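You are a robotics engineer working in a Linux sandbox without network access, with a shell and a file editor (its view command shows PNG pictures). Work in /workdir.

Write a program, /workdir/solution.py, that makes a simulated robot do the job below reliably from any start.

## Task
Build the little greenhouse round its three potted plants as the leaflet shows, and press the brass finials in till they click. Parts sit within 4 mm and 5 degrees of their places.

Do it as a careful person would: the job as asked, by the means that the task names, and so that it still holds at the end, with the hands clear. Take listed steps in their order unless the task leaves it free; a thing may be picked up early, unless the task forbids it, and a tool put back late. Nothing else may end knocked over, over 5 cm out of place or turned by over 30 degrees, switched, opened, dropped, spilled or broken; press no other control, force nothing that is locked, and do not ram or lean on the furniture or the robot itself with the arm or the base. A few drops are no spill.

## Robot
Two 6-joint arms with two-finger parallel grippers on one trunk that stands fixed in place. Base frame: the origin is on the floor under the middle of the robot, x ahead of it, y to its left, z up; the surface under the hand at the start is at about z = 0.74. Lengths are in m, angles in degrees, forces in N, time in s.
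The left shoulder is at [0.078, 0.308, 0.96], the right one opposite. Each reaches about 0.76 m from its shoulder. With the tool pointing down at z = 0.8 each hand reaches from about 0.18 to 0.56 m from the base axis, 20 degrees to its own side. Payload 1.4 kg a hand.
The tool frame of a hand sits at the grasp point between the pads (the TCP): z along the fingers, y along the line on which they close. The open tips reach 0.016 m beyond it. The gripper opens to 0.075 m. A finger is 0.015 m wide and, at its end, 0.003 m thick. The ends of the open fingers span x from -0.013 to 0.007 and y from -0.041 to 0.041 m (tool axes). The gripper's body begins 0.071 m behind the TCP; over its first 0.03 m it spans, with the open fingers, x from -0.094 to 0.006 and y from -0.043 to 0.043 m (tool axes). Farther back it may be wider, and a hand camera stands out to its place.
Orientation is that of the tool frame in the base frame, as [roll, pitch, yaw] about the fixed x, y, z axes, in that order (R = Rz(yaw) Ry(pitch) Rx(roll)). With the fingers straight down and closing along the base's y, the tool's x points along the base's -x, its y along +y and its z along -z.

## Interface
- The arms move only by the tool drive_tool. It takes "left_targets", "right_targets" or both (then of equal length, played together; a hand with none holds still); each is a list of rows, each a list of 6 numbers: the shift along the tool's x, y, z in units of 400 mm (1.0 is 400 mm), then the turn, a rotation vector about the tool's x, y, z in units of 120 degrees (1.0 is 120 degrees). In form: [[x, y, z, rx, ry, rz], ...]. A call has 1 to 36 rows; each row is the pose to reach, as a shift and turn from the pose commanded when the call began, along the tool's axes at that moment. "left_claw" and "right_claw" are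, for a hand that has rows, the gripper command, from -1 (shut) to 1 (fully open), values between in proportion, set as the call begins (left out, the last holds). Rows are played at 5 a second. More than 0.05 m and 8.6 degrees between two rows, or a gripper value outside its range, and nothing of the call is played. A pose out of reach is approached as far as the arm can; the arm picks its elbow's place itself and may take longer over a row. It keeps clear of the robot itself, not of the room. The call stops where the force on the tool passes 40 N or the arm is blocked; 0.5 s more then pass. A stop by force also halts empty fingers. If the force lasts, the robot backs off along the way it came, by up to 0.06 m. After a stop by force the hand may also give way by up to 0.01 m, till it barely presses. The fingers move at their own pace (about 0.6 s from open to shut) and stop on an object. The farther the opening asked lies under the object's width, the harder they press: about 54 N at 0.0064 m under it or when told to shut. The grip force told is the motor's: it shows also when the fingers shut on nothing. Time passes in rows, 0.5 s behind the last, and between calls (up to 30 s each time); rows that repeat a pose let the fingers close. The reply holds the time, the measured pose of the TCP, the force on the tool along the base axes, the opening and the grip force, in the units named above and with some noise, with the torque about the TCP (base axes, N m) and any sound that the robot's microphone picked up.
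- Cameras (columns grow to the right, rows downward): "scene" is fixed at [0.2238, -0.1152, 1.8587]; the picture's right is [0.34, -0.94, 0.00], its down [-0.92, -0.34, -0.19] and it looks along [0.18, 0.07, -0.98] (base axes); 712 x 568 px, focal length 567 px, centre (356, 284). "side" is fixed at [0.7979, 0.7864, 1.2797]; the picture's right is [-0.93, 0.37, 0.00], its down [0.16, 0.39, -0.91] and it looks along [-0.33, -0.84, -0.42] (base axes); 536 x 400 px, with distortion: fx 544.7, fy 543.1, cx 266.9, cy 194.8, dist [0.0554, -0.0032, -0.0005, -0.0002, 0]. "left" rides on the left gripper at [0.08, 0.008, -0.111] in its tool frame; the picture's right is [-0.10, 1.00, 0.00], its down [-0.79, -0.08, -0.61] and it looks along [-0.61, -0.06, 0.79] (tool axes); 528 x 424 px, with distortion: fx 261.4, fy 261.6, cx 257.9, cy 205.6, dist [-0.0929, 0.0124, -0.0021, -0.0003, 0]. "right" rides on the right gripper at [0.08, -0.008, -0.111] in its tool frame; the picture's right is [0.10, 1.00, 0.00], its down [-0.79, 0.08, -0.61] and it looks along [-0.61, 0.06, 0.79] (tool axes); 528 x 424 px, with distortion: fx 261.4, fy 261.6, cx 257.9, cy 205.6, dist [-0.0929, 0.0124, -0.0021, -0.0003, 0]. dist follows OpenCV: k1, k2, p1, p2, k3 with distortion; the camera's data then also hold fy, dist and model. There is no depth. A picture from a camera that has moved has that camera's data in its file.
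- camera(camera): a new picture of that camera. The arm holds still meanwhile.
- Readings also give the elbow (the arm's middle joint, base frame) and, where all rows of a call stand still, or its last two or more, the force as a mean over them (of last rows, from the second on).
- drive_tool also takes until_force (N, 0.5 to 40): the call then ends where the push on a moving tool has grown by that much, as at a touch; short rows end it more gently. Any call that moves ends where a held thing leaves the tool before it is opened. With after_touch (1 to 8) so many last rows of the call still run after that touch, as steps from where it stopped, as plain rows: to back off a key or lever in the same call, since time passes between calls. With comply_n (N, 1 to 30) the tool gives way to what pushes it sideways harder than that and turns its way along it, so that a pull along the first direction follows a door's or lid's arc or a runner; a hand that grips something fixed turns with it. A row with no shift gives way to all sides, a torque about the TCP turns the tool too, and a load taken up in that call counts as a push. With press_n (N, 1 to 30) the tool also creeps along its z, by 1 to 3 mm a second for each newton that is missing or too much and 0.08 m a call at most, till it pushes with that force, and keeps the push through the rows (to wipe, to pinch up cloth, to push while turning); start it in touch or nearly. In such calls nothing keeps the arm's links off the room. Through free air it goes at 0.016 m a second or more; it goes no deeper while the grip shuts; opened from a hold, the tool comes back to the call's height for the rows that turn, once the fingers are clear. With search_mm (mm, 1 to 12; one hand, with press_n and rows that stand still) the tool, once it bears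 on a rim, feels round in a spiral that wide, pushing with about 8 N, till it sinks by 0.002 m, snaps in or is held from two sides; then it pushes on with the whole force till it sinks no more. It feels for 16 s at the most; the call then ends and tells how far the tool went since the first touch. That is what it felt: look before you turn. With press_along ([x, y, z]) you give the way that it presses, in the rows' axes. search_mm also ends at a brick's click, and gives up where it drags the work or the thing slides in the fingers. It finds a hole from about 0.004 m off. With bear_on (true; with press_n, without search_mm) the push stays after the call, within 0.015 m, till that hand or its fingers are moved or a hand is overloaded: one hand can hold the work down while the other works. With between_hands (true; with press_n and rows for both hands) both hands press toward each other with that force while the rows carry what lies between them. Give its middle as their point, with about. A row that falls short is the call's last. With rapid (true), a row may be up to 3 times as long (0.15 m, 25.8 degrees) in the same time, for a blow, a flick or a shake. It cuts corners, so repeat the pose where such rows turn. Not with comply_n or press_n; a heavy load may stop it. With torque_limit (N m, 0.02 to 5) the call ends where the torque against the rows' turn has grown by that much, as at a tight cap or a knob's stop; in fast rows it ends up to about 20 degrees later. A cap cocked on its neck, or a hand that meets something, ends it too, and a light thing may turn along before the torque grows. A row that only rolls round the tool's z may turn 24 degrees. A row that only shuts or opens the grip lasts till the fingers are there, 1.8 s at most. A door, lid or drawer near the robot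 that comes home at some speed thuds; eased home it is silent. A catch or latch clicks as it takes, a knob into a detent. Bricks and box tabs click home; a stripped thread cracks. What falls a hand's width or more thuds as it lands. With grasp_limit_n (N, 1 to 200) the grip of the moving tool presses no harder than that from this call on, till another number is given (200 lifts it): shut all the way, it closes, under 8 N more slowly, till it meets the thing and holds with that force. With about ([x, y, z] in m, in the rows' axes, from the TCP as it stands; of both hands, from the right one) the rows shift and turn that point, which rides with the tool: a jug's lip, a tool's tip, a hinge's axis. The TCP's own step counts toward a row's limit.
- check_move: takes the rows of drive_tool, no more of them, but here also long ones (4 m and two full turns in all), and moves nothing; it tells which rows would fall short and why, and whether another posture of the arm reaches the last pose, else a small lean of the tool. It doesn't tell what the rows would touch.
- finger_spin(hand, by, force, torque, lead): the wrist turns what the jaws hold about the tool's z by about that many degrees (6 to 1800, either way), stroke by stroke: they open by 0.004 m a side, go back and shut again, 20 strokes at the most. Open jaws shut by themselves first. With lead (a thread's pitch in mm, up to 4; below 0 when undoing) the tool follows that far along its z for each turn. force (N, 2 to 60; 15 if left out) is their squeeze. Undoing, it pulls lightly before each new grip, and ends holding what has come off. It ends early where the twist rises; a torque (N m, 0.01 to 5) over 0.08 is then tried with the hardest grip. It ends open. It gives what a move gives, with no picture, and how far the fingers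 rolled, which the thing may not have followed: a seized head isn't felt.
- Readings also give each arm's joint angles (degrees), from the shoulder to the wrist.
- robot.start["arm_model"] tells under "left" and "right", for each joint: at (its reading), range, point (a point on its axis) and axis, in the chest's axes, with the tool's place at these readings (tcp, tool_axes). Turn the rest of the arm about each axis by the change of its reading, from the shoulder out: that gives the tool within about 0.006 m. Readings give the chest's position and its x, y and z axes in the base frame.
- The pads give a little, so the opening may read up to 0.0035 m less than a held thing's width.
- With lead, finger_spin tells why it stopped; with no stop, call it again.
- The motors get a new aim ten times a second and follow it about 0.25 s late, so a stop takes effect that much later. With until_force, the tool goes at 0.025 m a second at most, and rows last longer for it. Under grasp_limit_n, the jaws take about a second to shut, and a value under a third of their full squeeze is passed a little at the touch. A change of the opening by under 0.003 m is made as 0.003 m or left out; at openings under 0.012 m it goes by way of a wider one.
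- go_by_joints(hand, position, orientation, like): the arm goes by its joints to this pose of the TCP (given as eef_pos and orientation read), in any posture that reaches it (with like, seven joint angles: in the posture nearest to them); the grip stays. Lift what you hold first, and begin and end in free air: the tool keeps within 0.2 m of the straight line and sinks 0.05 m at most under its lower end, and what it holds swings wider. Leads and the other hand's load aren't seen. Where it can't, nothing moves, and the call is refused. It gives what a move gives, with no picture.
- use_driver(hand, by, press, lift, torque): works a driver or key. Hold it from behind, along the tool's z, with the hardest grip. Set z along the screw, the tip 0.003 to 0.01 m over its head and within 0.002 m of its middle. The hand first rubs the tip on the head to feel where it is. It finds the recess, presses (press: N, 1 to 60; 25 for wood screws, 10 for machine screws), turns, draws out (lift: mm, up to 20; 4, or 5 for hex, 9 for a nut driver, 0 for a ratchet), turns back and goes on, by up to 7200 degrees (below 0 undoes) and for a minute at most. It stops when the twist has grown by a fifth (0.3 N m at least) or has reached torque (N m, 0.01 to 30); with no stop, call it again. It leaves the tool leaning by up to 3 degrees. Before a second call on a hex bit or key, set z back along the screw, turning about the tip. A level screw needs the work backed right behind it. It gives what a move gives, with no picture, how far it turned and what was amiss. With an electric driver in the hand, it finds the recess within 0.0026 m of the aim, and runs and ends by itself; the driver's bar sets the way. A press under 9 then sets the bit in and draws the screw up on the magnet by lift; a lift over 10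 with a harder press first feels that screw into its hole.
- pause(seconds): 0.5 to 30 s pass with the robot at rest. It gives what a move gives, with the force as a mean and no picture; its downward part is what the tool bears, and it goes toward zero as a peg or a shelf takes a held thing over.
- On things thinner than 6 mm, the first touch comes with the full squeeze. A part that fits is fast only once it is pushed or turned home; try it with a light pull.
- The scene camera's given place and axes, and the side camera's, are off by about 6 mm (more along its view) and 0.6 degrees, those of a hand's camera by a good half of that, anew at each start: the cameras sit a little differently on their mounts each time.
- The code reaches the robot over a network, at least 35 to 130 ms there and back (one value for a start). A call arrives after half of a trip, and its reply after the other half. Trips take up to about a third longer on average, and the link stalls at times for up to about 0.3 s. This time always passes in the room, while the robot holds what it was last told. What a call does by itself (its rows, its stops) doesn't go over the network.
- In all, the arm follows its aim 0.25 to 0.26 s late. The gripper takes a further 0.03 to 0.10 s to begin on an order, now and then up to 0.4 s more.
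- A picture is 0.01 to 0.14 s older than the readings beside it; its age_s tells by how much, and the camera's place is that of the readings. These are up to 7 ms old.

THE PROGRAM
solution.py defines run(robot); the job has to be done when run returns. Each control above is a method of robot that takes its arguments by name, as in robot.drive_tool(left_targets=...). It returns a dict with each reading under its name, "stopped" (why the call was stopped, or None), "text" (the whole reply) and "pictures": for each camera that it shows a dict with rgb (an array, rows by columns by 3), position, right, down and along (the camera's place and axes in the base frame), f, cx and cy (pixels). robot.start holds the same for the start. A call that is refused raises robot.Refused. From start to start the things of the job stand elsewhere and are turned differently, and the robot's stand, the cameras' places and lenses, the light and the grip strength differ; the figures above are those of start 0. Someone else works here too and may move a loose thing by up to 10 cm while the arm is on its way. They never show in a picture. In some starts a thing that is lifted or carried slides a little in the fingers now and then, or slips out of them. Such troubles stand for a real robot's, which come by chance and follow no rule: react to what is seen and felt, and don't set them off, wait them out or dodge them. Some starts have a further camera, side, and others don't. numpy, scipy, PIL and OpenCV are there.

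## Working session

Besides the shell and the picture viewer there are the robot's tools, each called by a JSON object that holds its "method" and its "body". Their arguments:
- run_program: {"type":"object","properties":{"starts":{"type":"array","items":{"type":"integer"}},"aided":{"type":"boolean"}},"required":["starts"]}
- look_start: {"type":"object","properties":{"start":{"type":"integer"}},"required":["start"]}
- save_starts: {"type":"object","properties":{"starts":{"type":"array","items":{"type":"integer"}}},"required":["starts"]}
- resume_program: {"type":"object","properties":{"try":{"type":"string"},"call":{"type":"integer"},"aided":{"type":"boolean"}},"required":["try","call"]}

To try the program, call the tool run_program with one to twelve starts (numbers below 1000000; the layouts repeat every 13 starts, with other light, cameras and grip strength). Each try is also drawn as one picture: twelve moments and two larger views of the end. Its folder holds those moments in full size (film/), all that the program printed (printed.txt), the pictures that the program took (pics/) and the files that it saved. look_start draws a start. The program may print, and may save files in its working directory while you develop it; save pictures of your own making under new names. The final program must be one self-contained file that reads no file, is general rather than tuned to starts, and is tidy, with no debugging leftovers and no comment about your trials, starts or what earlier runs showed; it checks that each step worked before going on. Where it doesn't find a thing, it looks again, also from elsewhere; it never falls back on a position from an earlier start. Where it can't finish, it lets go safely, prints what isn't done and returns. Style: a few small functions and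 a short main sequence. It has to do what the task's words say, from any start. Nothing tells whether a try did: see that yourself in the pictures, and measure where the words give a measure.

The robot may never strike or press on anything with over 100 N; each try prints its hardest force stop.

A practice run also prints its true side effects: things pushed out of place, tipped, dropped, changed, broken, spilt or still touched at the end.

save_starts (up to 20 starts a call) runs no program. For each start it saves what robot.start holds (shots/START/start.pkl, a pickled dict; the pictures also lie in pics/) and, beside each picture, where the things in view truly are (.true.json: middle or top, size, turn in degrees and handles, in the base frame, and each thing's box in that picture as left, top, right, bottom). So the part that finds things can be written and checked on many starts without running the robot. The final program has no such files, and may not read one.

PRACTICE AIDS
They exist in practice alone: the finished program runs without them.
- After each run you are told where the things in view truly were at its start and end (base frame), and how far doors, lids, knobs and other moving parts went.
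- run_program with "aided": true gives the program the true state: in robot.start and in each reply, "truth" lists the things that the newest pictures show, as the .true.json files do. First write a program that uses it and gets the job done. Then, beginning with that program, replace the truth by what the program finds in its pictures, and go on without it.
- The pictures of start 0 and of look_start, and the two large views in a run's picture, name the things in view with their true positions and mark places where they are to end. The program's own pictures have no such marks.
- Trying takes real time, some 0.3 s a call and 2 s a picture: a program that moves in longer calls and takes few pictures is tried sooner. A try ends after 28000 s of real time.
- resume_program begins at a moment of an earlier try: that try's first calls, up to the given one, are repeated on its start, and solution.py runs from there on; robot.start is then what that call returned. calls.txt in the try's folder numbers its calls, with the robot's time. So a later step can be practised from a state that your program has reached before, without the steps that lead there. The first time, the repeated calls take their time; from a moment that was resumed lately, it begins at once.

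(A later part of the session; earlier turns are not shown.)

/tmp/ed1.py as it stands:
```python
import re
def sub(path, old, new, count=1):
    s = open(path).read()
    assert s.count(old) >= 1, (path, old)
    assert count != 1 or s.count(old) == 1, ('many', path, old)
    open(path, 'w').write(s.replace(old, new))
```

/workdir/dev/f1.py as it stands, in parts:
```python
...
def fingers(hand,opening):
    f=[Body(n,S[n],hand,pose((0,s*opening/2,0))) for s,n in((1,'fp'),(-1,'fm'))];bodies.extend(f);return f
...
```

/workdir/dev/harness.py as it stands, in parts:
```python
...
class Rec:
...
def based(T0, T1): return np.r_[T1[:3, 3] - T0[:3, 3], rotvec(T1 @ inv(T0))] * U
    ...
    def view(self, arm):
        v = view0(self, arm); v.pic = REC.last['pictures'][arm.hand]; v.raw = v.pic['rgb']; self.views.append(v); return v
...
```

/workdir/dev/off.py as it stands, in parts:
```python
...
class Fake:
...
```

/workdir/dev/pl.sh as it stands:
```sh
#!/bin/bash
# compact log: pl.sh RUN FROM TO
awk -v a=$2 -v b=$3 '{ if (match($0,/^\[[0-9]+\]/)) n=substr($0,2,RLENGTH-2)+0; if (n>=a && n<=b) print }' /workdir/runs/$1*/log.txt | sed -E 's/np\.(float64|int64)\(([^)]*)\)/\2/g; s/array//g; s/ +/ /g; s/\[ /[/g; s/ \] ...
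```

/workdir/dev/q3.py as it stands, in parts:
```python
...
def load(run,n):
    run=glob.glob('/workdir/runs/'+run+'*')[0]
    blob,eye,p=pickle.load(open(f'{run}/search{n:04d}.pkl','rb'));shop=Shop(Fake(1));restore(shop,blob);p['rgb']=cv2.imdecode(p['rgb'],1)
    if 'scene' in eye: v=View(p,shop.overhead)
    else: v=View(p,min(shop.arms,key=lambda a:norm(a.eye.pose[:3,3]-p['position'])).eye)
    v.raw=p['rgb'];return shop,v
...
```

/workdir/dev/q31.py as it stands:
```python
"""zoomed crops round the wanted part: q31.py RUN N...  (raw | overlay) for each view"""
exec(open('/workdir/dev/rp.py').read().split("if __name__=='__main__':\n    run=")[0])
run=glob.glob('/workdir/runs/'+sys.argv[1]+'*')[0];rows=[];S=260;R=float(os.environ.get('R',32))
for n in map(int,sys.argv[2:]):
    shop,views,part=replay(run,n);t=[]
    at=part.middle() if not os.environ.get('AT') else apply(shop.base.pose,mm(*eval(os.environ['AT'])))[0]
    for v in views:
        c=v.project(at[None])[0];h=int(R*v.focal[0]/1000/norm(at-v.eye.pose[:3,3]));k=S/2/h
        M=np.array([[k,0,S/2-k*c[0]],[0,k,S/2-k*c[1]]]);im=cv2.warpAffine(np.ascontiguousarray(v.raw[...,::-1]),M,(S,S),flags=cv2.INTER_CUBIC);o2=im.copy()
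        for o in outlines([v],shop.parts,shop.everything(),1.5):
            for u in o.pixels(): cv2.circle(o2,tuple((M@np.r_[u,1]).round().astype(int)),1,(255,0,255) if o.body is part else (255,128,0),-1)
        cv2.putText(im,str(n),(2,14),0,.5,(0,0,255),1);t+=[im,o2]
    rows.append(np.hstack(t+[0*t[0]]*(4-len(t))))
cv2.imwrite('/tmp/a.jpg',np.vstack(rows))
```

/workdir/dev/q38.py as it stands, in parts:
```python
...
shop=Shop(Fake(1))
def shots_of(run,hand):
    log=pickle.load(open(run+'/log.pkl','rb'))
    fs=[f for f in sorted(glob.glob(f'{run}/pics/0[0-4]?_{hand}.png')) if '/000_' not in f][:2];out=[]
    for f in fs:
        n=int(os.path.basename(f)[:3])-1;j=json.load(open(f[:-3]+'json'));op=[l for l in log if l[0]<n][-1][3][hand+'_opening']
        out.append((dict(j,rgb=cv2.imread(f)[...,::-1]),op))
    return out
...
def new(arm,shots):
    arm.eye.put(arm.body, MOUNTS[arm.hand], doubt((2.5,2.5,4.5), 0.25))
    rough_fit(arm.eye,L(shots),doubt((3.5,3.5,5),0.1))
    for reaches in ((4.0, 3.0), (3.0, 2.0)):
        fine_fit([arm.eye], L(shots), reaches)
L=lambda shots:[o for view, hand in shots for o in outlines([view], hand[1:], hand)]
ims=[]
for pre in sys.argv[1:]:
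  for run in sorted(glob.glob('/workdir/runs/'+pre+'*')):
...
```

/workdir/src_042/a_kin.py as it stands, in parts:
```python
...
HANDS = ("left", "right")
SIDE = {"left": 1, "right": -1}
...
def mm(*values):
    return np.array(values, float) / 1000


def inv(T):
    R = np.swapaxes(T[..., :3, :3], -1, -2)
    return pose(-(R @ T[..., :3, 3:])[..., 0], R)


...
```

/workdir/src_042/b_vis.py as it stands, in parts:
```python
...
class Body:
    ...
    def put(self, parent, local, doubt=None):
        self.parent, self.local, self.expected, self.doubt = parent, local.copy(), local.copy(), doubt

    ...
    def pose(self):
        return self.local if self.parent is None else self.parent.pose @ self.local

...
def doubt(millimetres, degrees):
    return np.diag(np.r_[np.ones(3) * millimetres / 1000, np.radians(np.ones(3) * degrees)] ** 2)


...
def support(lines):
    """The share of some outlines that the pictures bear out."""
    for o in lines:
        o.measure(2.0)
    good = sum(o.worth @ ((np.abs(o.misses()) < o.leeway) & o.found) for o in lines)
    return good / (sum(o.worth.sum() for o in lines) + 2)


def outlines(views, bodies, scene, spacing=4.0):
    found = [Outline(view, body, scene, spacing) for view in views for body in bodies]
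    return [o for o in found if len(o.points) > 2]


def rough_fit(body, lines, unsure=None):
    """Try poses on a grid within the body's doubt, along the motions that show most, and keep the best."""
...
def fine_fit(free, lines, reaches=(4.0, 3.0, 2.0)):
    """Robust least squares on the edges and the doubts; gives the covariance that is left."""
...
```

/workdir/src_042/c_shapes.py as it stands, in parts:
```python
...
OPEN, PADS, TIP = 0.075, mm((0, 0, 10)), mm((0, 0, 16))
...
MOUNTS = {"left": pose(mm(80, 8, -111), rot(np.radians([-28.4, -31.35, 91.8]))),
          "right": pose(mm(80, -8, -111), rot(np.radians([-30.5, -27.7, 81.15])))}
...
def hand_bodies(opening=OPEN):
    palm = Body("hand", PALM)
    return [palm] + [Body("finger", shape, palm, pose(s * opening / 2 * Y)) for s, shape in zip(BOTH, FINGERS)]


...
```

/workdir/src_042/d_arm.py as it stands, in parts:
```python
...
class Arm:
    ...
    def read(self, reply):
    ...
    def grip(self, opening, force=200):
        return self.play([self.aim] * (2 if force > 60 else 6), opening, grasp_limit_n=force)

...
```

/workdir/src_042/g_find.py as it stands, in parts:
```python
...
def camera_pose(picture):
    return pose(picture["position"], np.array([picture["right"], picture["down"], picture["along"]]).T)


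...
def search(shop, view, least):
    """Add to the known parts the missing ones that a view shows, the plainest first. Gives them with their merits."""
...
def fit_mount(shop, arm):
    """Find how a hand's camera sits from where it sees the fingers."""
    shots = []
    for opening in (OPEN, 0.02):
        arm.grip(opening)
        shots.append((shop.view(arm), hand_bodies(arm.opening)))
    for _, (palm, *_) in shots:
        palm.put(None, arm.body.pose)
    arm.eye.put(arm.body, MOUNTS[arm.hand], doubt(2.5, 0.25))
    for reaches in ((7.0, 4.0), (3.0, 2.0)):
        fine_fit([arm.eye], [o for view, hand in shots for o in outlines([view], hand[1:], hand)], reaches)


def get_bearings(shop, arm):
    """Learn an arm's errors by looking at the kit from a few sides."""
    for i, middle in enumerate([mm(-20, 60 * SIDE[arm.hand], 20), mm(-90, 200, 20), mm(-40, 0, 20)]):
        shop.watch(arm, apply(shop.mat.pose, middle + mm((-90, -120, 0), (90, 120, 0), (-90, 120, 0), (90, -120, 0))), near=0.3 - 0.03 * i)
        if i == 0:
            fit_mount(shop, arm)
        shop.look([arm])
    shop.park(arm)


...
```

View /tmp/a.jpg

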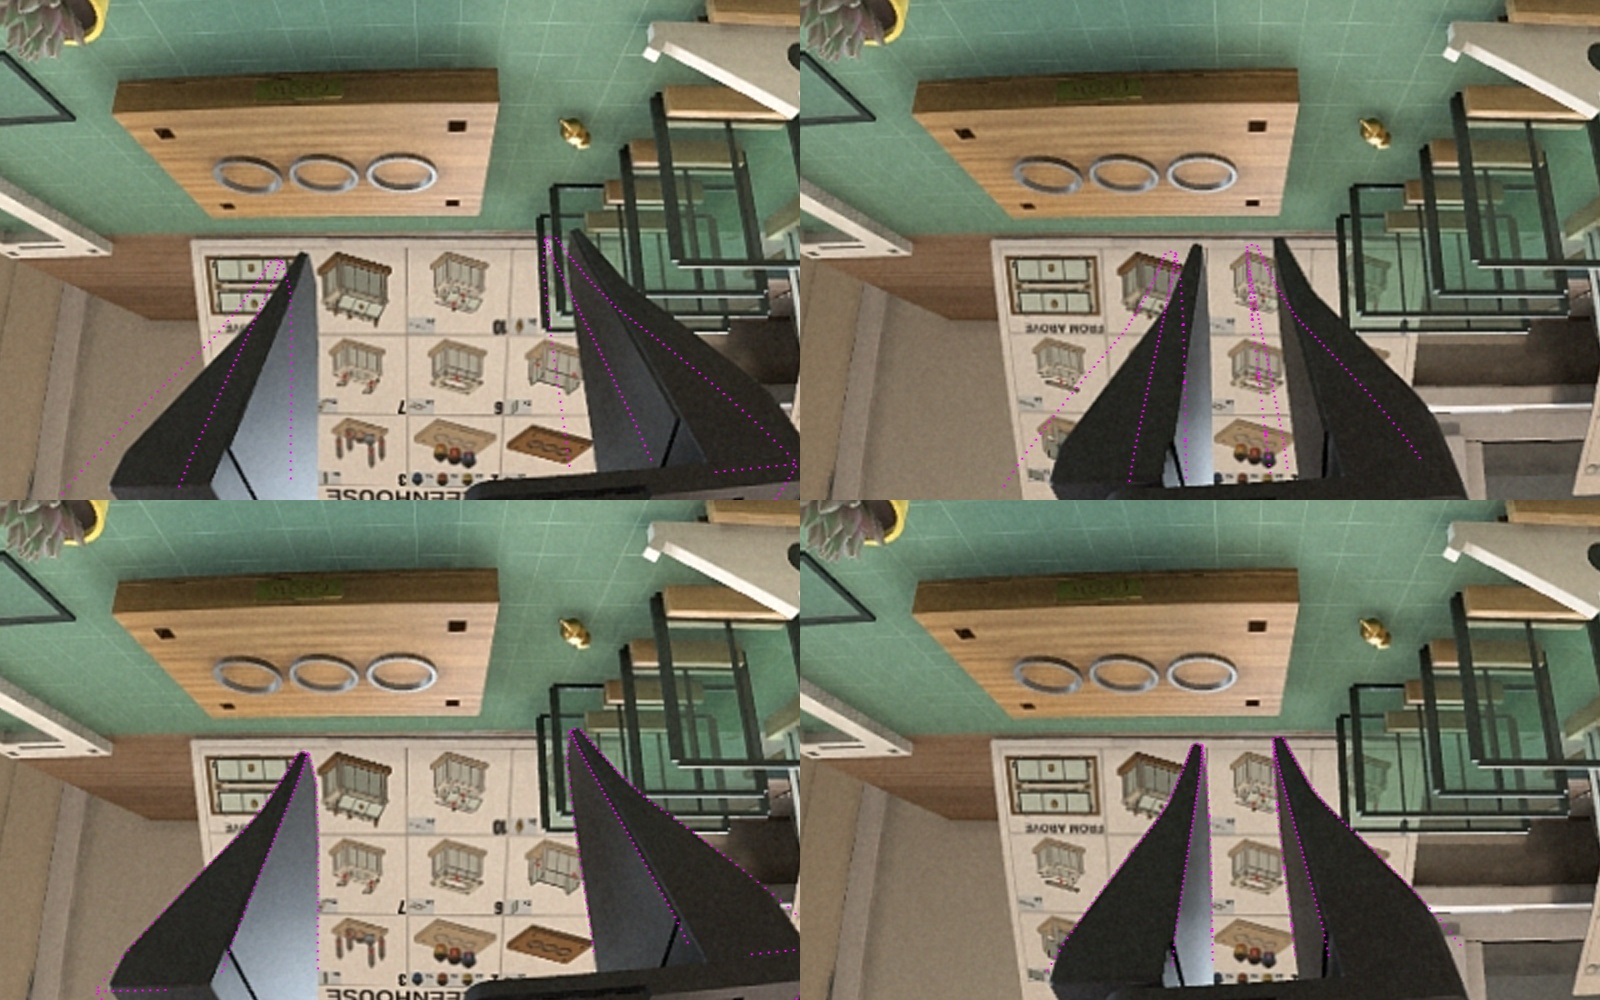

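```bash
cd /workdir; python - <<'E'
exec(open('/tmp/ed1.py').read())
sub('dev/q38.py','''    for f in fs:
        n=int(os.path.basename(f)[:3])-1;j=json.load(open(f[:-3]+'json'));op=[l for l in log if l[0]<n][-1][3][hand+'_opening']
''','''    ops=[l[3][hand+'_opening'] for l in log if hand+'_claw' in l[2] and 'grasp_limit_n' in l[2]]
    for f,op in zip(fs,ops):
        j=json.load(open(f[:-3]+'json'))
''')
sub('dev/q38.py','''    rough_fit(arm.eye,L(shots),doubt((3.5,3.5,5),0.1))
    for reaches in ((4.0, 3.0), (3.0, 2.0)):
        fine_fit([arm.eye], L(shots), reaches)
''','''    for reaches in ((4.0, 3.0), (3.0, 2.0)):
        rough_fit(arm.eye,L(shots),doubt((3.5,3.5,5),0.1))
        fine_fit([arm.eye], L(shots), reaches)
    fine_fit([arm.eye], L(shots), (2.0,1.5))
''')
E
python dev/q38.py 036 037 038 039 040 041 042
```

```text
036_start18 0.34>0.75 [ 4.5  3.6 -1.4] d2.3 0.66>0.82 [-4.8  4.4  7.6] d3.0
036_start28 0.83>0.81 [-0.6  1.7  5.7] d0.7 0.74>0.74 [ 1.3  1.7 -3.3] d0.2
036_start51 0.78>0.77 [-0.4 -1.1  2.5] d0.6 0.82>0.81 [-0.8  1.8  1.6] d0.3
/036_start7 0.67>0.71 [-7.2 -2.4  6.6] d2.9 0.51>0.80 [-7.1  3.7  3.2] d4.6
037_start16 0.82>0.83 [ 5.8 -1.1 -1.1] d0.3 0.17>0.78 [-1.1  4.5  2.3] d8.9
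037_start20 0.83>0.78 [-2.2 -2.3  8.6] d1.1 0.81>0.83 [-3.4 -1.1 -2.1] d0.9
037_start25 0.78>0.77 [4.4 2.1 2.7] d0.4 0.45>0.77 [ 2.3 -3.3 -2.1] d4.5
037_start35 0.79>0.79 [ 2.1 -1.6 -1.3] d0.1 0.82>0.81 [ 1.3 -1.6 -5.8] d1.4
038_start21 0.86>0.84 [-6.8  1.9  2.4] d0.5 0.34>0.83 [ 3.8 -0.6  7.4] d6.7
038_start23 0.80>0.80 [-2.8  1.   3.4] d0.4 0.84>0.84 [-2.9  0.3  1.7] d0.3
038_start38 0.70>0.68 [-3.4 -0.5  3.7] d1.2 0.72>0.70 [-2.8  0.5  3.3] d0.5
038_start41 0.79>0.80 [-2.3  0.2  3.1] d0.5 0.68>0.67 [-0.4  0.6 10.1] d1.3
039_start52 0.79>0.79 [-2.5 -0.6  1. ] d0.2 0.74>0.74 [0.8 1.3 0.3] d0.2
039_start53 0.79>0.78 [ 4.6  1.2 -3. ] d1.0 0.76>0.76 [ 3.  -1.4  4.1] d0.6
039_start56 0.13>0.65 [-0.6 -5.3 -1.1] d6.4 0.70>0.70 [-0.9 -0.1  2.4] d0.1
039_start57 0.83>0.83 [-4.1 -3.6 -0.9] d0.7 0.83>0.84 [ 6.7  1.7 -3.6] d0.6
040_start54 0.73>0.72 [ 2.4 -1.4  6.1] d0.4 0.70>0.69 [ 0.2  2.5 -1.8] d0.3
040_start58 0.81>0.78 [-0.5  0.7 -5.2] d1.0 0.81>0.80 [ 0.7 -0.3  2. ] d0.1
040_start63 0.76>0.73 [-4.2  0.3  6.8] d1.0 0.73>0.72 [-1.7 -1.2  6.9] d0.2
040_start69 0.83>0.83 [-2.7  0.3  0.2] d0.3 0.85>0.84 [-5.1  0.5  3.7] d0.7
041_start59 0.74>0.75 [ 1.2 -0.3 -1.2] d0.9 0.81>0.81 [-3.8 -1.3  5.7] d0.4
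041_start60 0.70>0.68 [-2.7  0.4  2. ] d1.1 0.61>0.61 [ 4.2  0.8 -2.5] d1.7
041_start62 0.15>0.64 [ 5.1 -4.1 -0.7] d5.7 0.76>0.76 [0.2 0.9 1.4] d0.0
041_start64 0.77>0.77 [1.  0.3 1.4] d0.5 0.84>0.84 [-1.3  0.7  4.4] d0.7
042_start55 0.05>0.83 [ 0.1 -6.2 -2. ] d7.3 0.77>0.77 [ 6.8 -0.6 -2.2] d0.3
042_start61 0.78>0.78 [0.8 3.3 0.7] d1.2 0.77>0.78 [-3.6  3.4  3.5] d1.3
042_start65 0.75>0.74 [-1.4 -0.7  1.1] d0.3 0.77>0.78 [-3.8  2.3 -1.2] d0.5
042_start75 0.72>0.72 [-2.1  0.6  1.2] d0.1 0.78>0.77 [-3.9  1.8  4.4] d0.1
```

```bash
cd /workdir; cat > /tmp/m.py <<'E'
exec(open('/workdir/dev/rp.py').read().split("if __name__=='__main__':\n    run=")[0])
print=_print
for s in range(0,13,2):
    st=Fake(s).start;o=[]
    for h in HANDS:
        T=pose(st[h+'_eef_pos'],Rotation.from_euler('xyz',st[h+'_orientation'],degrees=True).as_matrix())
        o.append(based(MOUNTS[h],inv(T)@camera_pose(st['pictures'][h])))
    print(s,*o,st['pictures']['left']['f'])
E
python /tmp/m.py; sh dev/pl.sh 042_start65 900 1345 | grep -v "settle\|blur\|stroke\|stock\|dip \|pick cost" | cut -c1-140 | sed -n '/=== 15/,$p' | head -110
```

```text
0 [ 1.5  0.1  0.1 -0.  -0.   0. ] [-0.3  2.1  0.2 -0.  -0.   0.1] 261.4
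2 [ 1.5 -0.2  0.1  0.  -0.   0. ] [ 0.8  1.8  0.5 -0.  -0.1 -0.1] 261.4
4 [ 1.1 -0.5  0.1 -0.1 -0.  -0.1] [ 1.2  1.   0.4 -0.  -0.1 -0.1] 261.4
6 [ 1.2 -0.8  0.5 -0.1  0.  -0.1] [-0.2  1.6  2.6 -0.1  0.1 -0. ] 261.4
8 [-0.1  0.7  0.5 -0.  -0.   0.1] [-1.1 -0.8  0.4 -0.  -0.1 -0. ] 261.4
10 [-0.3  0.9  0.4  0.   0.1 -0.1] [-1.  -0.4  0.   0.   0.1 -0.1] 261.4
12 [-0.9  0.2  0.1  0.  -0.  -0.1] [-0.  -1.4  0.2 -0.  -0.1 -0.1] 261.4
[967] === 15 finial t=1668 real=1544
[972] take ('finial', 'left', 'at', ([-63.1, 335.2, 5.9]), 'tilt', 22.0, 'w', 12.0, ([-11.1, 0 , 23.6]))
[977] look l [0.7 0.7 -0.1] finial 0.49 [0 -0.4 4.5 0 0 0]
[979] look l [0.5 0.3 0.1] finial 0.49 [0 0 0 0 0 0]
[981] look l [-0.4 1. -0.4] finial 0.49 [0 0 0 0 0 0]
[997] grip 200 op 11.5 [0.9 0.4 0 0.2 -0.4 0.1] q [-49. 18. 63. 3. 21. 107.]
[998] set_in_place ('left', 'opening', 11.5, 'tilt', 67.0, 'drop', 0.002)
[1004] look l [-0.8 -1. -0.8] r [-0.1 0.2 0.4] finial 0.53 [-0.6 0.1 -1.3 0.4 0.9 0]
[1009] look l [0.2 0 -0.8] r [0 0.1 0] finial 0.60 [-0.1 0.1 0 0.2 0.1 0]
[1022] look l [-0.4 -0.4 -0.5] r [-0.1 0.3 0.1] finial 0.65 [0 0 -0.1 0.1 -0.2 0]
[1033] look l [-0.5 -0.4 -0.1] r [0 0.1 0] finial 0.61 [-0.1 0 0 0.1 0.1 0]
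[1049] look l [-0.2 -0.1 -0.6] r [-0.1 0.3 0.1] finial 0.63 [0.3 0 0 0.1 -0.1 0]
[1058] look l [-0.5 -0.3 -0.4] r [0 0.1 0] finial 0.62 [0 0 0 0 -0.1 0]
[1061] look l [-0.3 -0.2 -0.1] r [0 0 0] finial 0.63 [0.1 0 0 0.1 0.1 0]
[1073] sink False 0 [[-2.8, 2.7, -3.4]] F [-2.3 2.5 3.]
[1076] look l [-0.1 0.2 -0.6] r [0 0.2 0] finial 0.58 [-0.3 0.1 -0.1 0 0.2 0]
[1090] look l [-0.2 -0.3 -0.3] r [-0.1 0.2 0.1] finial 0.58 [0 0 0 0.1 0.1 0]
[1092] grip 200 op 11.5 [0 0.1 0.1 0 0 0] q [-55. 39. -11. -5. 21. -10]
[1092] A setback: the finial does not go in.
[1092] set_in_place ('left', 'opening', 11.5, 'tilt', 68.0, 'drop', 0.002)
[1098] look l [0.5 0.1 -0.1] r [0.5 0.1 0.6] finial 0.75 [-1.7 -0.2 0.2 -0.2 0.7 0]
[1105] look l [-0.6 -0.5 -0.7] r [0.1 -0.2 0] finial 0.78 [0.4 -0.1 0 -0.2 -0.3 0]
[1108] sink True 0 [[-0.0, -0.5, -0.5]] F [-1.3 1.9 0.9]
[1109] sink True 1 [[-0.0, 0.0, -0.8]] F [-2.3 6.4 0.1]
[1112] look l [0.2 0.4 -0.1] r [0 -0.2 0] finial 0.60 [-0.3 0 -0.3 -0.1 1.1 0]
[1116] look l [0.1 0 -0.5] r [0 -0.1 -0.1] finial 0.75 [0 0 0.5 0 0 0]
[1116] clinch (([-0.2, -76.2, 174.2]),)
[1119] look r [-0.5 1.2 -0.8] ridge 0.80 [0 0 0 -0.3 0 -0.1]
[1121] look r [-0.2 0.5 -0.6] ridge 0.83 [-0.1 -0.1 0.3 -0.3 0.1 -0.1]
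[1123] look r [-0.1 0.1 0] ridge 0.88 [-0.1 0 0.3 -0.4 0.1 -0.1]
[1128] REPLY drive_tool None snap
[1128] grip 30 op 44.4 [0.2 0.1 1. 0 -0.4 0] q [-6. 22. 51. -57. 47. 79.]
[1129] push 5 [0 -0.8 -2.6 -0.2 0 -0.4] F [0.4 0 7.8] op 44.4
[1132] DONE finial [-0.1 -0.4 1.3 0.1 0.1 -30]
[1132] === 16 finial t=1907 real=1756
[1137] move_mat (([90.6, -2.6, 0 , 0 , 0 , -11.8]),)
[1138] slide ('mat at', ([-97.6, 2.6, 11.8]), 'handle left', ([129.3, 23.3, 0]))
[1141] look l [0.1 1.9 -0.7] 
[1144] look l [0 0.1 -0.2] 
[1146] look l [0.4 0.2 -0.2] 
[1148] grip 200 op 18.9 [-0.1 -0.2 -0.1 -0.1 0.1 0] q [-41. 24. 40 7. -15. 34.]
[1151] REPLY drive_tool stopped in row 5 (left hand): the arm was blocked; the commanded pose is now the measured one None
[1153] REPLY drive_tool stopped in row 7 (left hand): the arm was blocked; the commanded pose is now the measured one None
[1155] REPLY drive_tool stopped in row 7 (left hand): the arm was blocked; the commanded pose is now the measured one None
[1157] REPLY drive_tool stopped in row 8 (left hand): the arm was blocked; the commanded pose is now the measured one None
[1159] REPLY drive_tool stopped in row 8 (left hand): the arm was blocked; the commanded pose is now the measured one None
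[1161] REPLY drive_tool stopped in row 8 (left hand): the arm was blocked; the commanded pose is now the measured one None
[1163] REPLY drive_tool stopped in row 8 (left hand): the arm was blocked; the commanded pose is now the measured one None
[1165] REPLY drive_tool stopped in row 8 (left hand): the arm was blocked; the commanded pose is now the measured one None
[1167] REPLY drive_tool stopped in row 8 (left hand): the arm was blocked; the commanded pose is now the measured one None
[1169] REPLY drive_tool stopped in row 8 (left hand): the arm was blocked; the commanded pose is now the measured one None
[1171] REPLY drive_tool stopped in row 7 (left hand): the arm was blocked; the commanded pose is now the measured one None
[1177] take ('finial', 'left', 'at', ([-181.2, 260.1, 5.9]), 'tilt', 38.0, 'w', 12.0, ([-9.5, 0 , 26.3]))
[1182] look l [0.8 0.8 -1.] finial 0.50 [0 2.5 -6.8 0 0 0]
[1187] take ('finial', 'left', 'at', ([-174. , 260.1, 5.9]), 'tilt', 38.0, 'w', 12.0, ([-9.5, 0 , 26.3]))
[1192] look l [0.7 1.1 -0.9] finial 0.50 [0 0.7 0 2. 0 0]
[1194] look l [0.4 -0.7 -0.3] finial 0.52 [0 -1.1 0 -3. 0 0]
[1196] look l [0.4 -0.7 0] finial 0.54 [0 0 0 0 0 0]
[1213] grip 200 op 11.5 [-0.3 0.2 -0.2 0 0.1 0] q [-54. 33. 49. -1. 36. 105.]
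[1214] set_in_place ('left', 'opening', 11.5, 'tilt', 53.0, 'drop', 0.002)
[1220] look l [-0.8 -0.6 0.9] r [-0.3 -1. -0.8] finial 0.64 [0.5 0.2 5. -0.2 0.1 0]
[1228] look l [-0.2 -0.6 0.8] r [0.1 0 0.1] finial 0.50 [0.2 0 0.1 0 0.1 0]
[1232] sink True 0 [[0.2, -0.5, 1.3]] F [-3.3 1.8 0.3]
[1232] sink True 0 [[0.2, -0.5, 0.3]] F [-3.3 1.8 0.3]
[1235] look l [0 -0.1 -0.4] r [-0.1 0.1 0] finial 0.45 [0.2 0 -0.3 0 0.1 0]
[1239] look l [0.1 0.3 0.6] r [0 -0.1 0] finial 0.37 [-0.4 -0.4 -0.2 -0.1 -0.2 0]
[1239] A setback: the finial does not show at its place.
[1239] peer (['finial'], ([-0.3, 75.6]))
[1244] look r [0.2 -0.9 0.7] 
[1245] search eye ['finial'] []
[1248] search scene camera ['finial'] []
[1248] peer (['finial'], ([-180., 420]))
[1251] look l [-0.4 -0.3 0.5] 
[1252] search eye ['finial'] []
[1252] peer (['finial'], ([10., 420]))
[1255] look l [-0.2 -1.1 -0.1] 
[1256] search eye ['finial'] []
[1256] peer (['finial'], ([-180., 270]))
[1259] look l [-0.5 -0.4 0.5] 
[1260] search eye ['finial'] []
[1260] peer (['finial'], ([10., 270]))
[1263] look l [-0.2 -0.3 0.4] 
[1264] search eye ['finial'] []
[1264] peer (['finial'], ([-180., 120]))
[1267] look l [-0.9 0.2 -0.2] 
[1268] search eye ['finial'] [('finial', 0.25, [0.0, 76.0, 174.0])]
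[1268] clinch (([0.1, 76.2, 173.5]),)
[1271] look l [-0.5 -1. 0.4] ridge 0.53 [0 0 -0.1 -0.1 0 0.1]
[1273] look l [0.7 1. 0] ridge 0.48 [0 0 -0.1 0 0 0]
[1275] look l [0 -0.2 0] ridge 0.65 [0 0 0 0 0 0]
[1278] grip 30 op 43.3 [1.1 -0.3 2.1 -0.2 -0.3 0.1] q [-28. 36. 25. -46. -37. 99.]
[1279] grip 200 op 42.5 [0.8 -0.5 3.3 -0.4 -0.6 0] q [-28. 36. 25. -46. -37. 99.]
[1280] push 5 [-1.5 0.7 -7. 0.1 1.6 0.2] F [0.2 0.6 6.8] op 42.5
[1283] A setback: the finial has not clicked.
[1283] clinch (([-0.4, 76.2, 173.9]),)
[1288] look l [-0.7 0.3 0.3] ridge 0.79 [-0.1 -0.1 -0.1 0.1 0 -0.1]
[1290] look l [-0.6 -0.6 0] ridge 0.79 [-0.1 -0.1 0 0 0 -0.1]
[1292] look l [0 0 0.2] ridge 0.82 [0 0 0 0 0 0]
[1295] grip 30 op 41.8 [0.2 -0.2 -0.3 -0.1 0.2 0] q [-21. 42. 12. -40 -37. -81.]
[1296] grip 200 op 41.4 [0 -0.2 0 0 0 0] q [-21. 42. 12. -40 -37. -81.]
[1297] push 5 [-4.5 9.7 -40 3.7 5.4 1.7] F [0.2 2.9 1.9] op 11.5
[1299] REPLY drive_tool None thud, thud
[1300] A setback: the finial has not clicked.
[1300] peer (['finial'], ([-0.1, 76.8]))
[1303] look r [-0.8 1. 0.1] BASE [0.6 -1.4 -0.2]
[1304] search eye ['finial'] [('finial', 0.39, [-89.0, -15.0, 6.0])]
[1304] inspect (' ', ([-99.4, -1.9, 5.9]))
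[1305] REPLY drive_tool None thud
[1309] look r [1.1 0.1 0.1] finial 0.45 [0 0.2 34. -179. 0 0]
[1312] review ridge
```

```bash
cd /workdir; python - <<'E'
exec(open('/tmp/ed1.py').read())
sub('src/g_find.py','''    shots = []
    for opening in (OPEN, 0.02):
        arm.grip(opening)
        shots.append((shop.view(arm), hand_bodies(arm.opening)))
    for _, (palm, *_) in shots:
        palm.put(None, arm.body.pose)
    arm.eye.put(arm.body, MOUNTS[arm.hand], doubt(2.5, 0.25))
    for reaches in ((7.0, 4.0), (3.0, 2.0)):
        fine_fit([arm.eye], [o for view, hand in shots for o in outlines([view], hand[1:], hand)], reaches)
''','''    shots = []
    for opening in (OPEN, 0.02):
        arm.grip(opening)
        shots.append((shop.view(arm), hand_bodies(arm.opening)))
    for _, (palm, *_) in shots:
        palm.put(None, arm.body.pose)
    lines = lambda: [o for view, hand in shots for o in outlines([view], hand[1:], hand)]
    arm.eye.put(arm.body, arm.eye.local, doubt((3, 3, 4), 0.25))
    for reaches in ((4.0, 3.0), (3.0, 2.0)):
        rough_fit(arm.eye, lines(), doubt((4, 4, 5), 0.1))
        fine_fit([arm.eye], lines(), reaches)
    fine_fit([arm.eye], lines(), (2.0, 1.5))
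    return support(lines()) > 0.5
''')
sub('src/g_find.py','''    """Find how a hand's camera sits from where it sees the fingers."""''','''    """Find how a hand's camera sits from where it sees the fingers. False if they do not show well."""''')
sub('src/g_find.py','''    for i, middle in enumerate([mm(-20, 60 * SIDE[arm.hand], 20), mm(-90, 200, 20), mm(-40, 0, 20)]):
''','''    mounted = False
    for i, middle in enumerate([mm(-20, 60 * SIDE[arm.hand], 20), mm(-90, 200, 20), mm(-40, 0, 20)]):
''')
sub('src/g_find.py','''        if i == 0:
            fit_mount(shop, arm)
''','''        mounted = mounted or fit_mount(shop, arm)
''')
sub('dev/q38.py','''    arm.eye.put(arm.body, MOUNTS[arm.hand], doubt((2.5,2.5,4.5), 0.25))''','''    arm.eye.put(arm.body, MOUNTS[arm.hand], doubt((3,3,4), 0.25))''')
sub('dev/q38.py','''doubt((3.5,3.5,5),0.1)''','''doubt((4,4,5),0.1)''')
E
python dev/q38.py 036 037 038 039 040 041 042 | awk '{s=$0; gsub(/\[[^]]*\]/,"",s); printf "%s |", s}' | sed 's/[0-9]*_start//g; s/  */ /g'; echo; sh dev/pl.sh 042_start65 1420 1580 | grep -v "settle\|blur\|stroke\|stock\|pick cost" | cut -c1-140 | head -50
```

```text
18 0.34>0.75 d2.4 0.66>0.82 d2.9 |28 0.83>0.81 d0.7 0.74>0.74 d0.2 |51 0.78>0.77 d0.6 0.82>0.82 d0.3 |/7 0.67>0.71 d2.8 0.51>0.79 d4.5 |16 0.82>0.82 d0.2 0.17>0.78 d8.9 |20 0.83>0.79 d1.1 0.81>0.83 d0.9 |25 0.78>0.77 d0.4 0.45>0.76 d4.4 |35 0.79>0.79 d0.1 0.82>0.80 d1.4 |21 0.86>0.85 d0.3 0.34>0.83 d6.8 |23 0.80>0.80 d0.4 0.84>0.84 d0.2 |38 0.70>0.68 d1.2 0.72>0.70 d0.4 |41 0.79>0.80 d0.5 0.68>0.67 d1.3 |52 0.79>0.79 d0.2 0.74>0.74 d0.2 |53 0.79>0.77 d0.5 0.76>0.77 d0.7 |56 0.13>0.65 d6.5 0.70>0.70 d0.1 |57 0.83>0.84 d0.6 0.83>0.85 d0.6 |54 0.73>0.73 d0.5 0.70>0.69 d0.3 |58 0.81>0.79 d1.0 0.81>0.81 d0.2 |63 0.76>0.73 d0.9 0.73>0.72 d0.2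 |69 0.83>0.83 d0.3 0.85>0.84 d0.7 |59 0.74>0.74 d0.8 0.81>0.81 d0.3 |60 0.70>0.68 d1.1 0.61>0.61 d1.6 |62 0.15>0.64 d5.7 0.76>0.76 d0.1 |64 0.77>0.77 d0.5 0.84>0.84 d0.7 |55 0.05>0.82 d7.4 0.77>0.77 d0.2 |61 0.78>0.78 d1.2 0.77>0.78 d1.2 |65 0.75>0.74 d0.3 0.77>0.79 d0.5 |75 0.72>0.72 d0.1 0.78>0.77 d0.1 |
[1420] grip 200 op 17.0 [-0.5 -0.1 -0.5 0 0.1 0] q [23. 14. 56. 0 10 -24.]
[1422] A setback: the fingers have missed the ridge.
[1422] peer (['ridge'], ([-174.8, -38.1]))
[1425] look r [1.1 0.6 -0.1] 
[1426] search eye ['ridge'] [('ridge', 0.85, [-173.0, -26.0, 6.0])]
[1429] take ('ridge', 'right', 'at', ([-172.6, -25.7, 6.1]), 'tilt', 8.0, 'w', 18.0, ([-10.9, -26.4, 9.]))
[1432] look r [0.3 0 0.2] ridge 0.96 [-0.3 0.2 -0.4 0 -0.1 -0.2]
[1434] look r [0.3 -0.4 0.2] ridge 0.95 [-0.3 -0.1 0 0 -0.1 -0.2]
[1436] look r [-0.1 -0.2 0.2] ridge 0.94 [-0.2 0 0 0 0 -0.1]
[1440] grip 200 op 17.0 [1. 0.4 -0.1 0.1 -0.2 0] q [26. 20 45. 18. 3. -24.]
[1441] hand_over right
[1447] look l [-0.8 -0.1 0.7] r [-0.5 2.1 0.8] ridge 0.89 [-0.1 0.9 0.2 0.3 0.4 0.3]
[1450] look l [0.3 0 -0.5] r [0.1 -0.1 0.2] ridge 0.87 [-0.2 0 0 0 -0.2 0.1]
[1453] look l [-0.4 -0.2 0.6] r [0.1 0.1 -0.1] ridge 0.84 [0.1 0 0 0 -0.1 0]
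[1456] grip 200 op 11.1 [0 -0.1 0.1 0 0 0] q [-29. 19. -17. 52. -50 -14.]
[1460] set_in_place ('left', 'opening', 11.1, 'tilt', 37.0, 'drop', 0.0)
[1466] look l [0.6 0.5 0.1] r [-0.1 0.1 0.2] ridge 0.79 [-0.5 -0.2 -2.1 2.8 -0.5 -0.7]
[1476] look l [-0.3 0.2 0.6] r [0 0.1 0.1] ridge 0.78 [-0.1 0.2 0 0 0 -0.1]
[1477] dip 13.3 [-0.3 -0.1 -11.4] F [-3.8 2.3 -0.1]
[1477] sink True 0 [[0.7, 0.1, -0.1], [0.4, 0.0, -1.7]] F [-3.8 2.3 -0.1]
[1482] push 2.5 [0.5 0.4 -1. 0.1 0.1 0.1] F [1.5 -0.3 4.1] op 11.1
[1484] push 5.0 [-1.3 0.1 -2.4 0.3 0.4 0] F [-0.7 1.1 7.3] op 11.1
[1488] push 2.5 [-0.2 0.1 -0.5 0.1 0 0] F [0.4 -0.5 5.7] op 11.1
[1490] push 5.0 [-0.1 0.6 -0.9 0.2 0.1 0.1] F [0.6 -0.9 8.6] op 11.1
[1491] sink False 14 [[-2.3, 1.8, -5.4], [-2.4, 1.8, -3.6]] F [-0.6 0.4 3.4]
[1493] look l [0.2 -0.5 0.9] r [0 0.2 0] ridge 0.81 [0.1 0.1 1. -1.2 0.1 0]
[1496] push 2.5 [0.8 0.8 -1.7 0.1 0.2 0.2] F [0.3 0.8 4.7] op 11.1
[1498] push 5.0 [-1.9 0.3 -2.7 0.3 0.5 0] F [-2.4 0.9 7.7] op 11.1
[1502] push 2.5 [-0.5 0.6 -0.6 0.2 0.2 0.1] F [-2.1 1.2 5.9] op 11.1
[1504] push 5.0 [-1.2 0.1 -1.2 0.2 0.2 0] F [0.4 -0.1 7.7] op 11.1
[1505] sink False 12 [[-2.3, 1.8, -5.5], [-1.6, 1.9, -4.1]] F [-0.4 -0.4 4.3]
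[1507] look l [0.5 0.2 0.6] r [0 0.1 0.1] ridge 0.79 [0.1 -0.2 1.1 -1.4 0 0.1]
[1510] push 2.5 [0.5 1. -2. 0.2 0.2 0.2] F [-0.1 0.5 4.6] op 11.1
[1514] push 2.5 [0.4 0.8 -0.4 0 0.1 0.2] F [-1.5 1.3 4.3] op 11.1
[1516] push 5.0 [-1.1 0.7 -1.8 0.3 0.4 0] F [-1.1 0.7 7.8] op 11.1
[1517] sink False 10 [[-1.3, 3.0, -6.2], [-1.6, 2.9, -4.1]] F [0 0.3 4.1]
[1519] look l [0.3 -0.1 0.5] r [-0.2 0.1 0.1] ridge 0.82 [0.1 -0.1 0.8 -1. 0 0.1]
[1521] grip 200 op 11.1 [-0.1 0.3 0 0.1 0.1 0] q [-38. 40 -30 47. -23. 30]
[1521] A setback: the ridge does not go in.
[1521] set_in_place ('left', 'opening', 11.1, 'tilt', 37.0, 'drop', 0.0)
[1528] look l [0.4 0.5 -0.4] r [-0.2 0.3 0.7] ridge 0.78 [0.1 -0.2 -0.2 0.1 0.1 0.1]
[1529] dip 14.7 [1.1 -1.2 -13.1] F [-4.3 2.6 0.2]
[1529] sink True 0 [[-1.2, 0.8, 1.5], [-1.0, 0.9, -1.8]] F [-4.3 2.6 0.2]
[1534] push 2.5 [-0.2 0.7 -0.5 0.1 0.2 0.1] F [0.1 -0.2 3.6] op 11.1
[1536] push 5.0 [-1.9 0.4 -1.6 0.3 0.4 -0.1] F [-3.5 3.5 6.8] op 11.1
[1540] push 2.5 [0.4 0.4 -0.2 0 0 0] F [-0.1 0.8 4.2] op 11.1
[1542] push 5.0 [-1.1 0.1 -1.7 0.2 0.3 -0.1] F [-1.3 1.5 7.6] op 11.1
[1543] sink False 14 [[-0.5, 2.1, -4.5], [-0.6, 2.1, -2.8]] F [-1.8 0.3 1.1]
[1545] look l [0.4 0 1.7] r [-0.1 -0.1 0.2] ridge 0.81 [0 -0.2 0.9 -1.1 0 0]
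[1548] push 2.5 [0.5 0.8 -1. 0 0.2 0.1] F [0.2 -0.9 4.5] op 11.1
```

```bash
cd /workdir; R=95 python dev/q31.py 042_start65 1493 >/dev/null; cp /tmp/a.jpg /tmp/b.jpg; n=$(sh dev/pl.sh 042_start55 2480 2536 | grep "look.*ridge" | tail -2 | head -1 | sed -E 's/^\[([0-9]+).*/\1/'); echo $n; python - <<E
import cv2,numpy as np,pickle
t=[]
for f in ['runs/042_start65/look1493.pkl','runs/042_start55/look$n.pkl']:
    pics=pickle.load(open(f,'rb'))[3]
    t.append(np.hstack([cv2.resize(cv2.imdecode(p['rgb'],1)[:300,:,::-1],None,fx=1.5,fy=1.5,interpolation=cv2.INTER_CUBIC) for p in pics]))
cv2.imwrite('/tmp/a.jpg',np.vstack(t))
E
```

```text
2517
```

View /tmp/a.jpg

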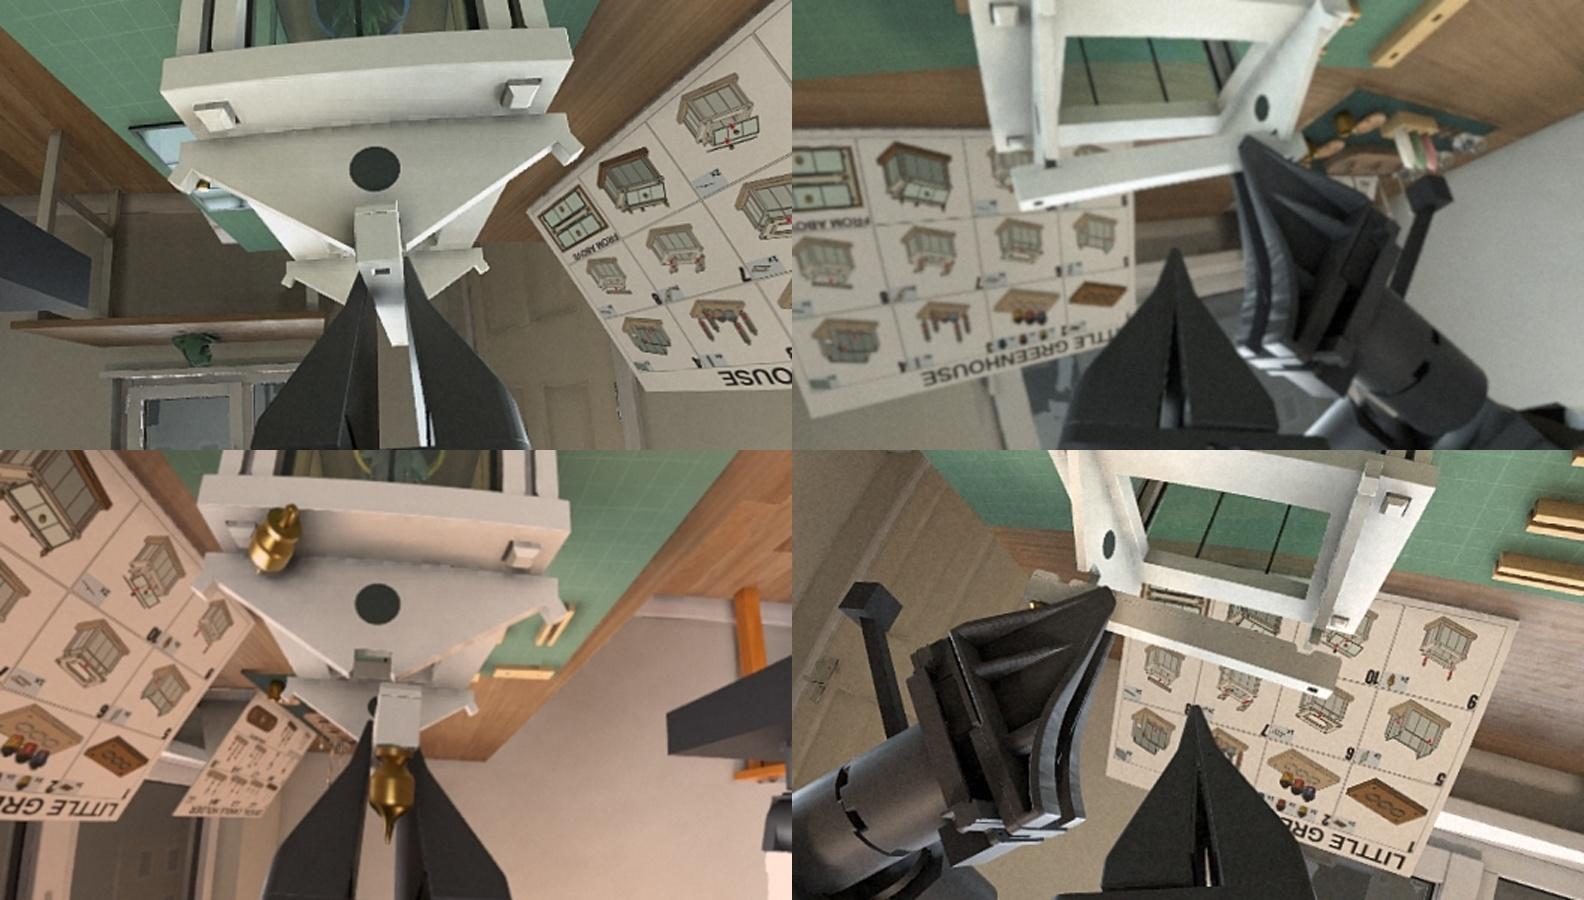

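```bash
cd /workdir; python - <<'E'
import re,glob
for r in sorted(glob.glob('runs/03[7-9]*')+glob.glob('runs/04*')):
    out=[];cur=None
    for l in open(r+'/log.txt'):
        if '] clinch' in l: cur=[];out.append(cur)
        elif cur is not None:
            if m:=re.search(r'grip (\d+) op ([\d.]+) \[\s*(\S+)\s+(\S+)\s+(\S+)',l): cur.append(f'{m[2]}({float(m[5]):+.0f})')
            elif m:=re.search(r'push 5 \[\s*(\S+)\s+(\S+)\s+(\S+)',l): cur.append(f'p{float(m[3]):.0f}')
            elif 'snap' in l: cur.append('*')
            elif 'DONE' in l or 'setback' in l: cur=None
    print(r[5:].replace('_start',':'),' | '.join(' '.join(c) for c in out))
E
```

```text
037:16 * 44.5(-0) | * 44.4(+0)
037:20 44.8(+4) * 44.1(+0) | * 44.5(-0)
037:25 44.6(+4) 44.2(+2) | 44.6(+2) 44.2(+0) | * 20.2(-1)
037:35 * 44.4(-2) | * 44.5(-1)
038:21 
038:23 44.7(+2) * 44.2(+0) p-4 | * 44.5(+0)
038:38 * 44.6(+1) p-3 | * 44.6(+2) p-3
038:41 44.4(+1) 44.0(+0) p-1 | * 44.4(+1) p-2 | * 44.4(-0)
039:52 * 44.5(+0) | * 44.5(+1)
039:53 * 44.4(+0) | * 44.4(+2) p-3
039:56 * 44.5(-0)
039:57 * 44.6(+0) | * 44.5(+1)
040:54 * 44.6(+0) | * 44.6(-1)
040:58 * 44.5(+1) p-3 | * 44.5(+1) p-3
040:63 44.7(+2) * 44.2(+1) p-4 | * 44.5(+0)
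040:69 * 44.4(+0) | * 44.6(+2) p-2
041:59 * 44.5(+1) p-3 | * 44.5(+2) p-2
041:60 * 44.7(+1) p-3 | * 44.4(+1)
041:62 44.8(+2) 44.0(+0) * p-3 | 43.7(+4) 43.3(+1) p-7 | 44.0(+4) 43.7(+0) p-2 | 43.7(+0) 43.3(+0) p-6 | 38.5(+1) 37.7(+2) p-6 | 44.0(+0) 43.7(+0) p-4 |  | 37.7(+2) 37.4(+0) p-5 | 44.0(-0) 43.7(+0) p-6 | 43.3(+2) 42.9(+0) p-3
041:64 * 44.5(+2) p-4 | * 44.5(+1)
042:55  | * 44.3(+1)
042:61 * 44.3(+0) | 43.2(+3) 42.8(+1) p-4 | 42.5(+1) 42.5(+0) p-2 | 42.5(+4) 42.1(+1) p-7 | * 44.6(+1)
042:65 * 44.4(+1) p-3 | 43.3(+2) 42.5(+3) p-7 | 41.8(-0) 41.4(-0) p-40
042:75 * 44.5(+0) | 43.7(+3) 43.0(+4) p-6 | 42.6(+1) 42.1(+0) p-4 | 42.4(+1) 41.8(+1) p-4 | 44.7(+3) 44.2(+0) * p-4
```

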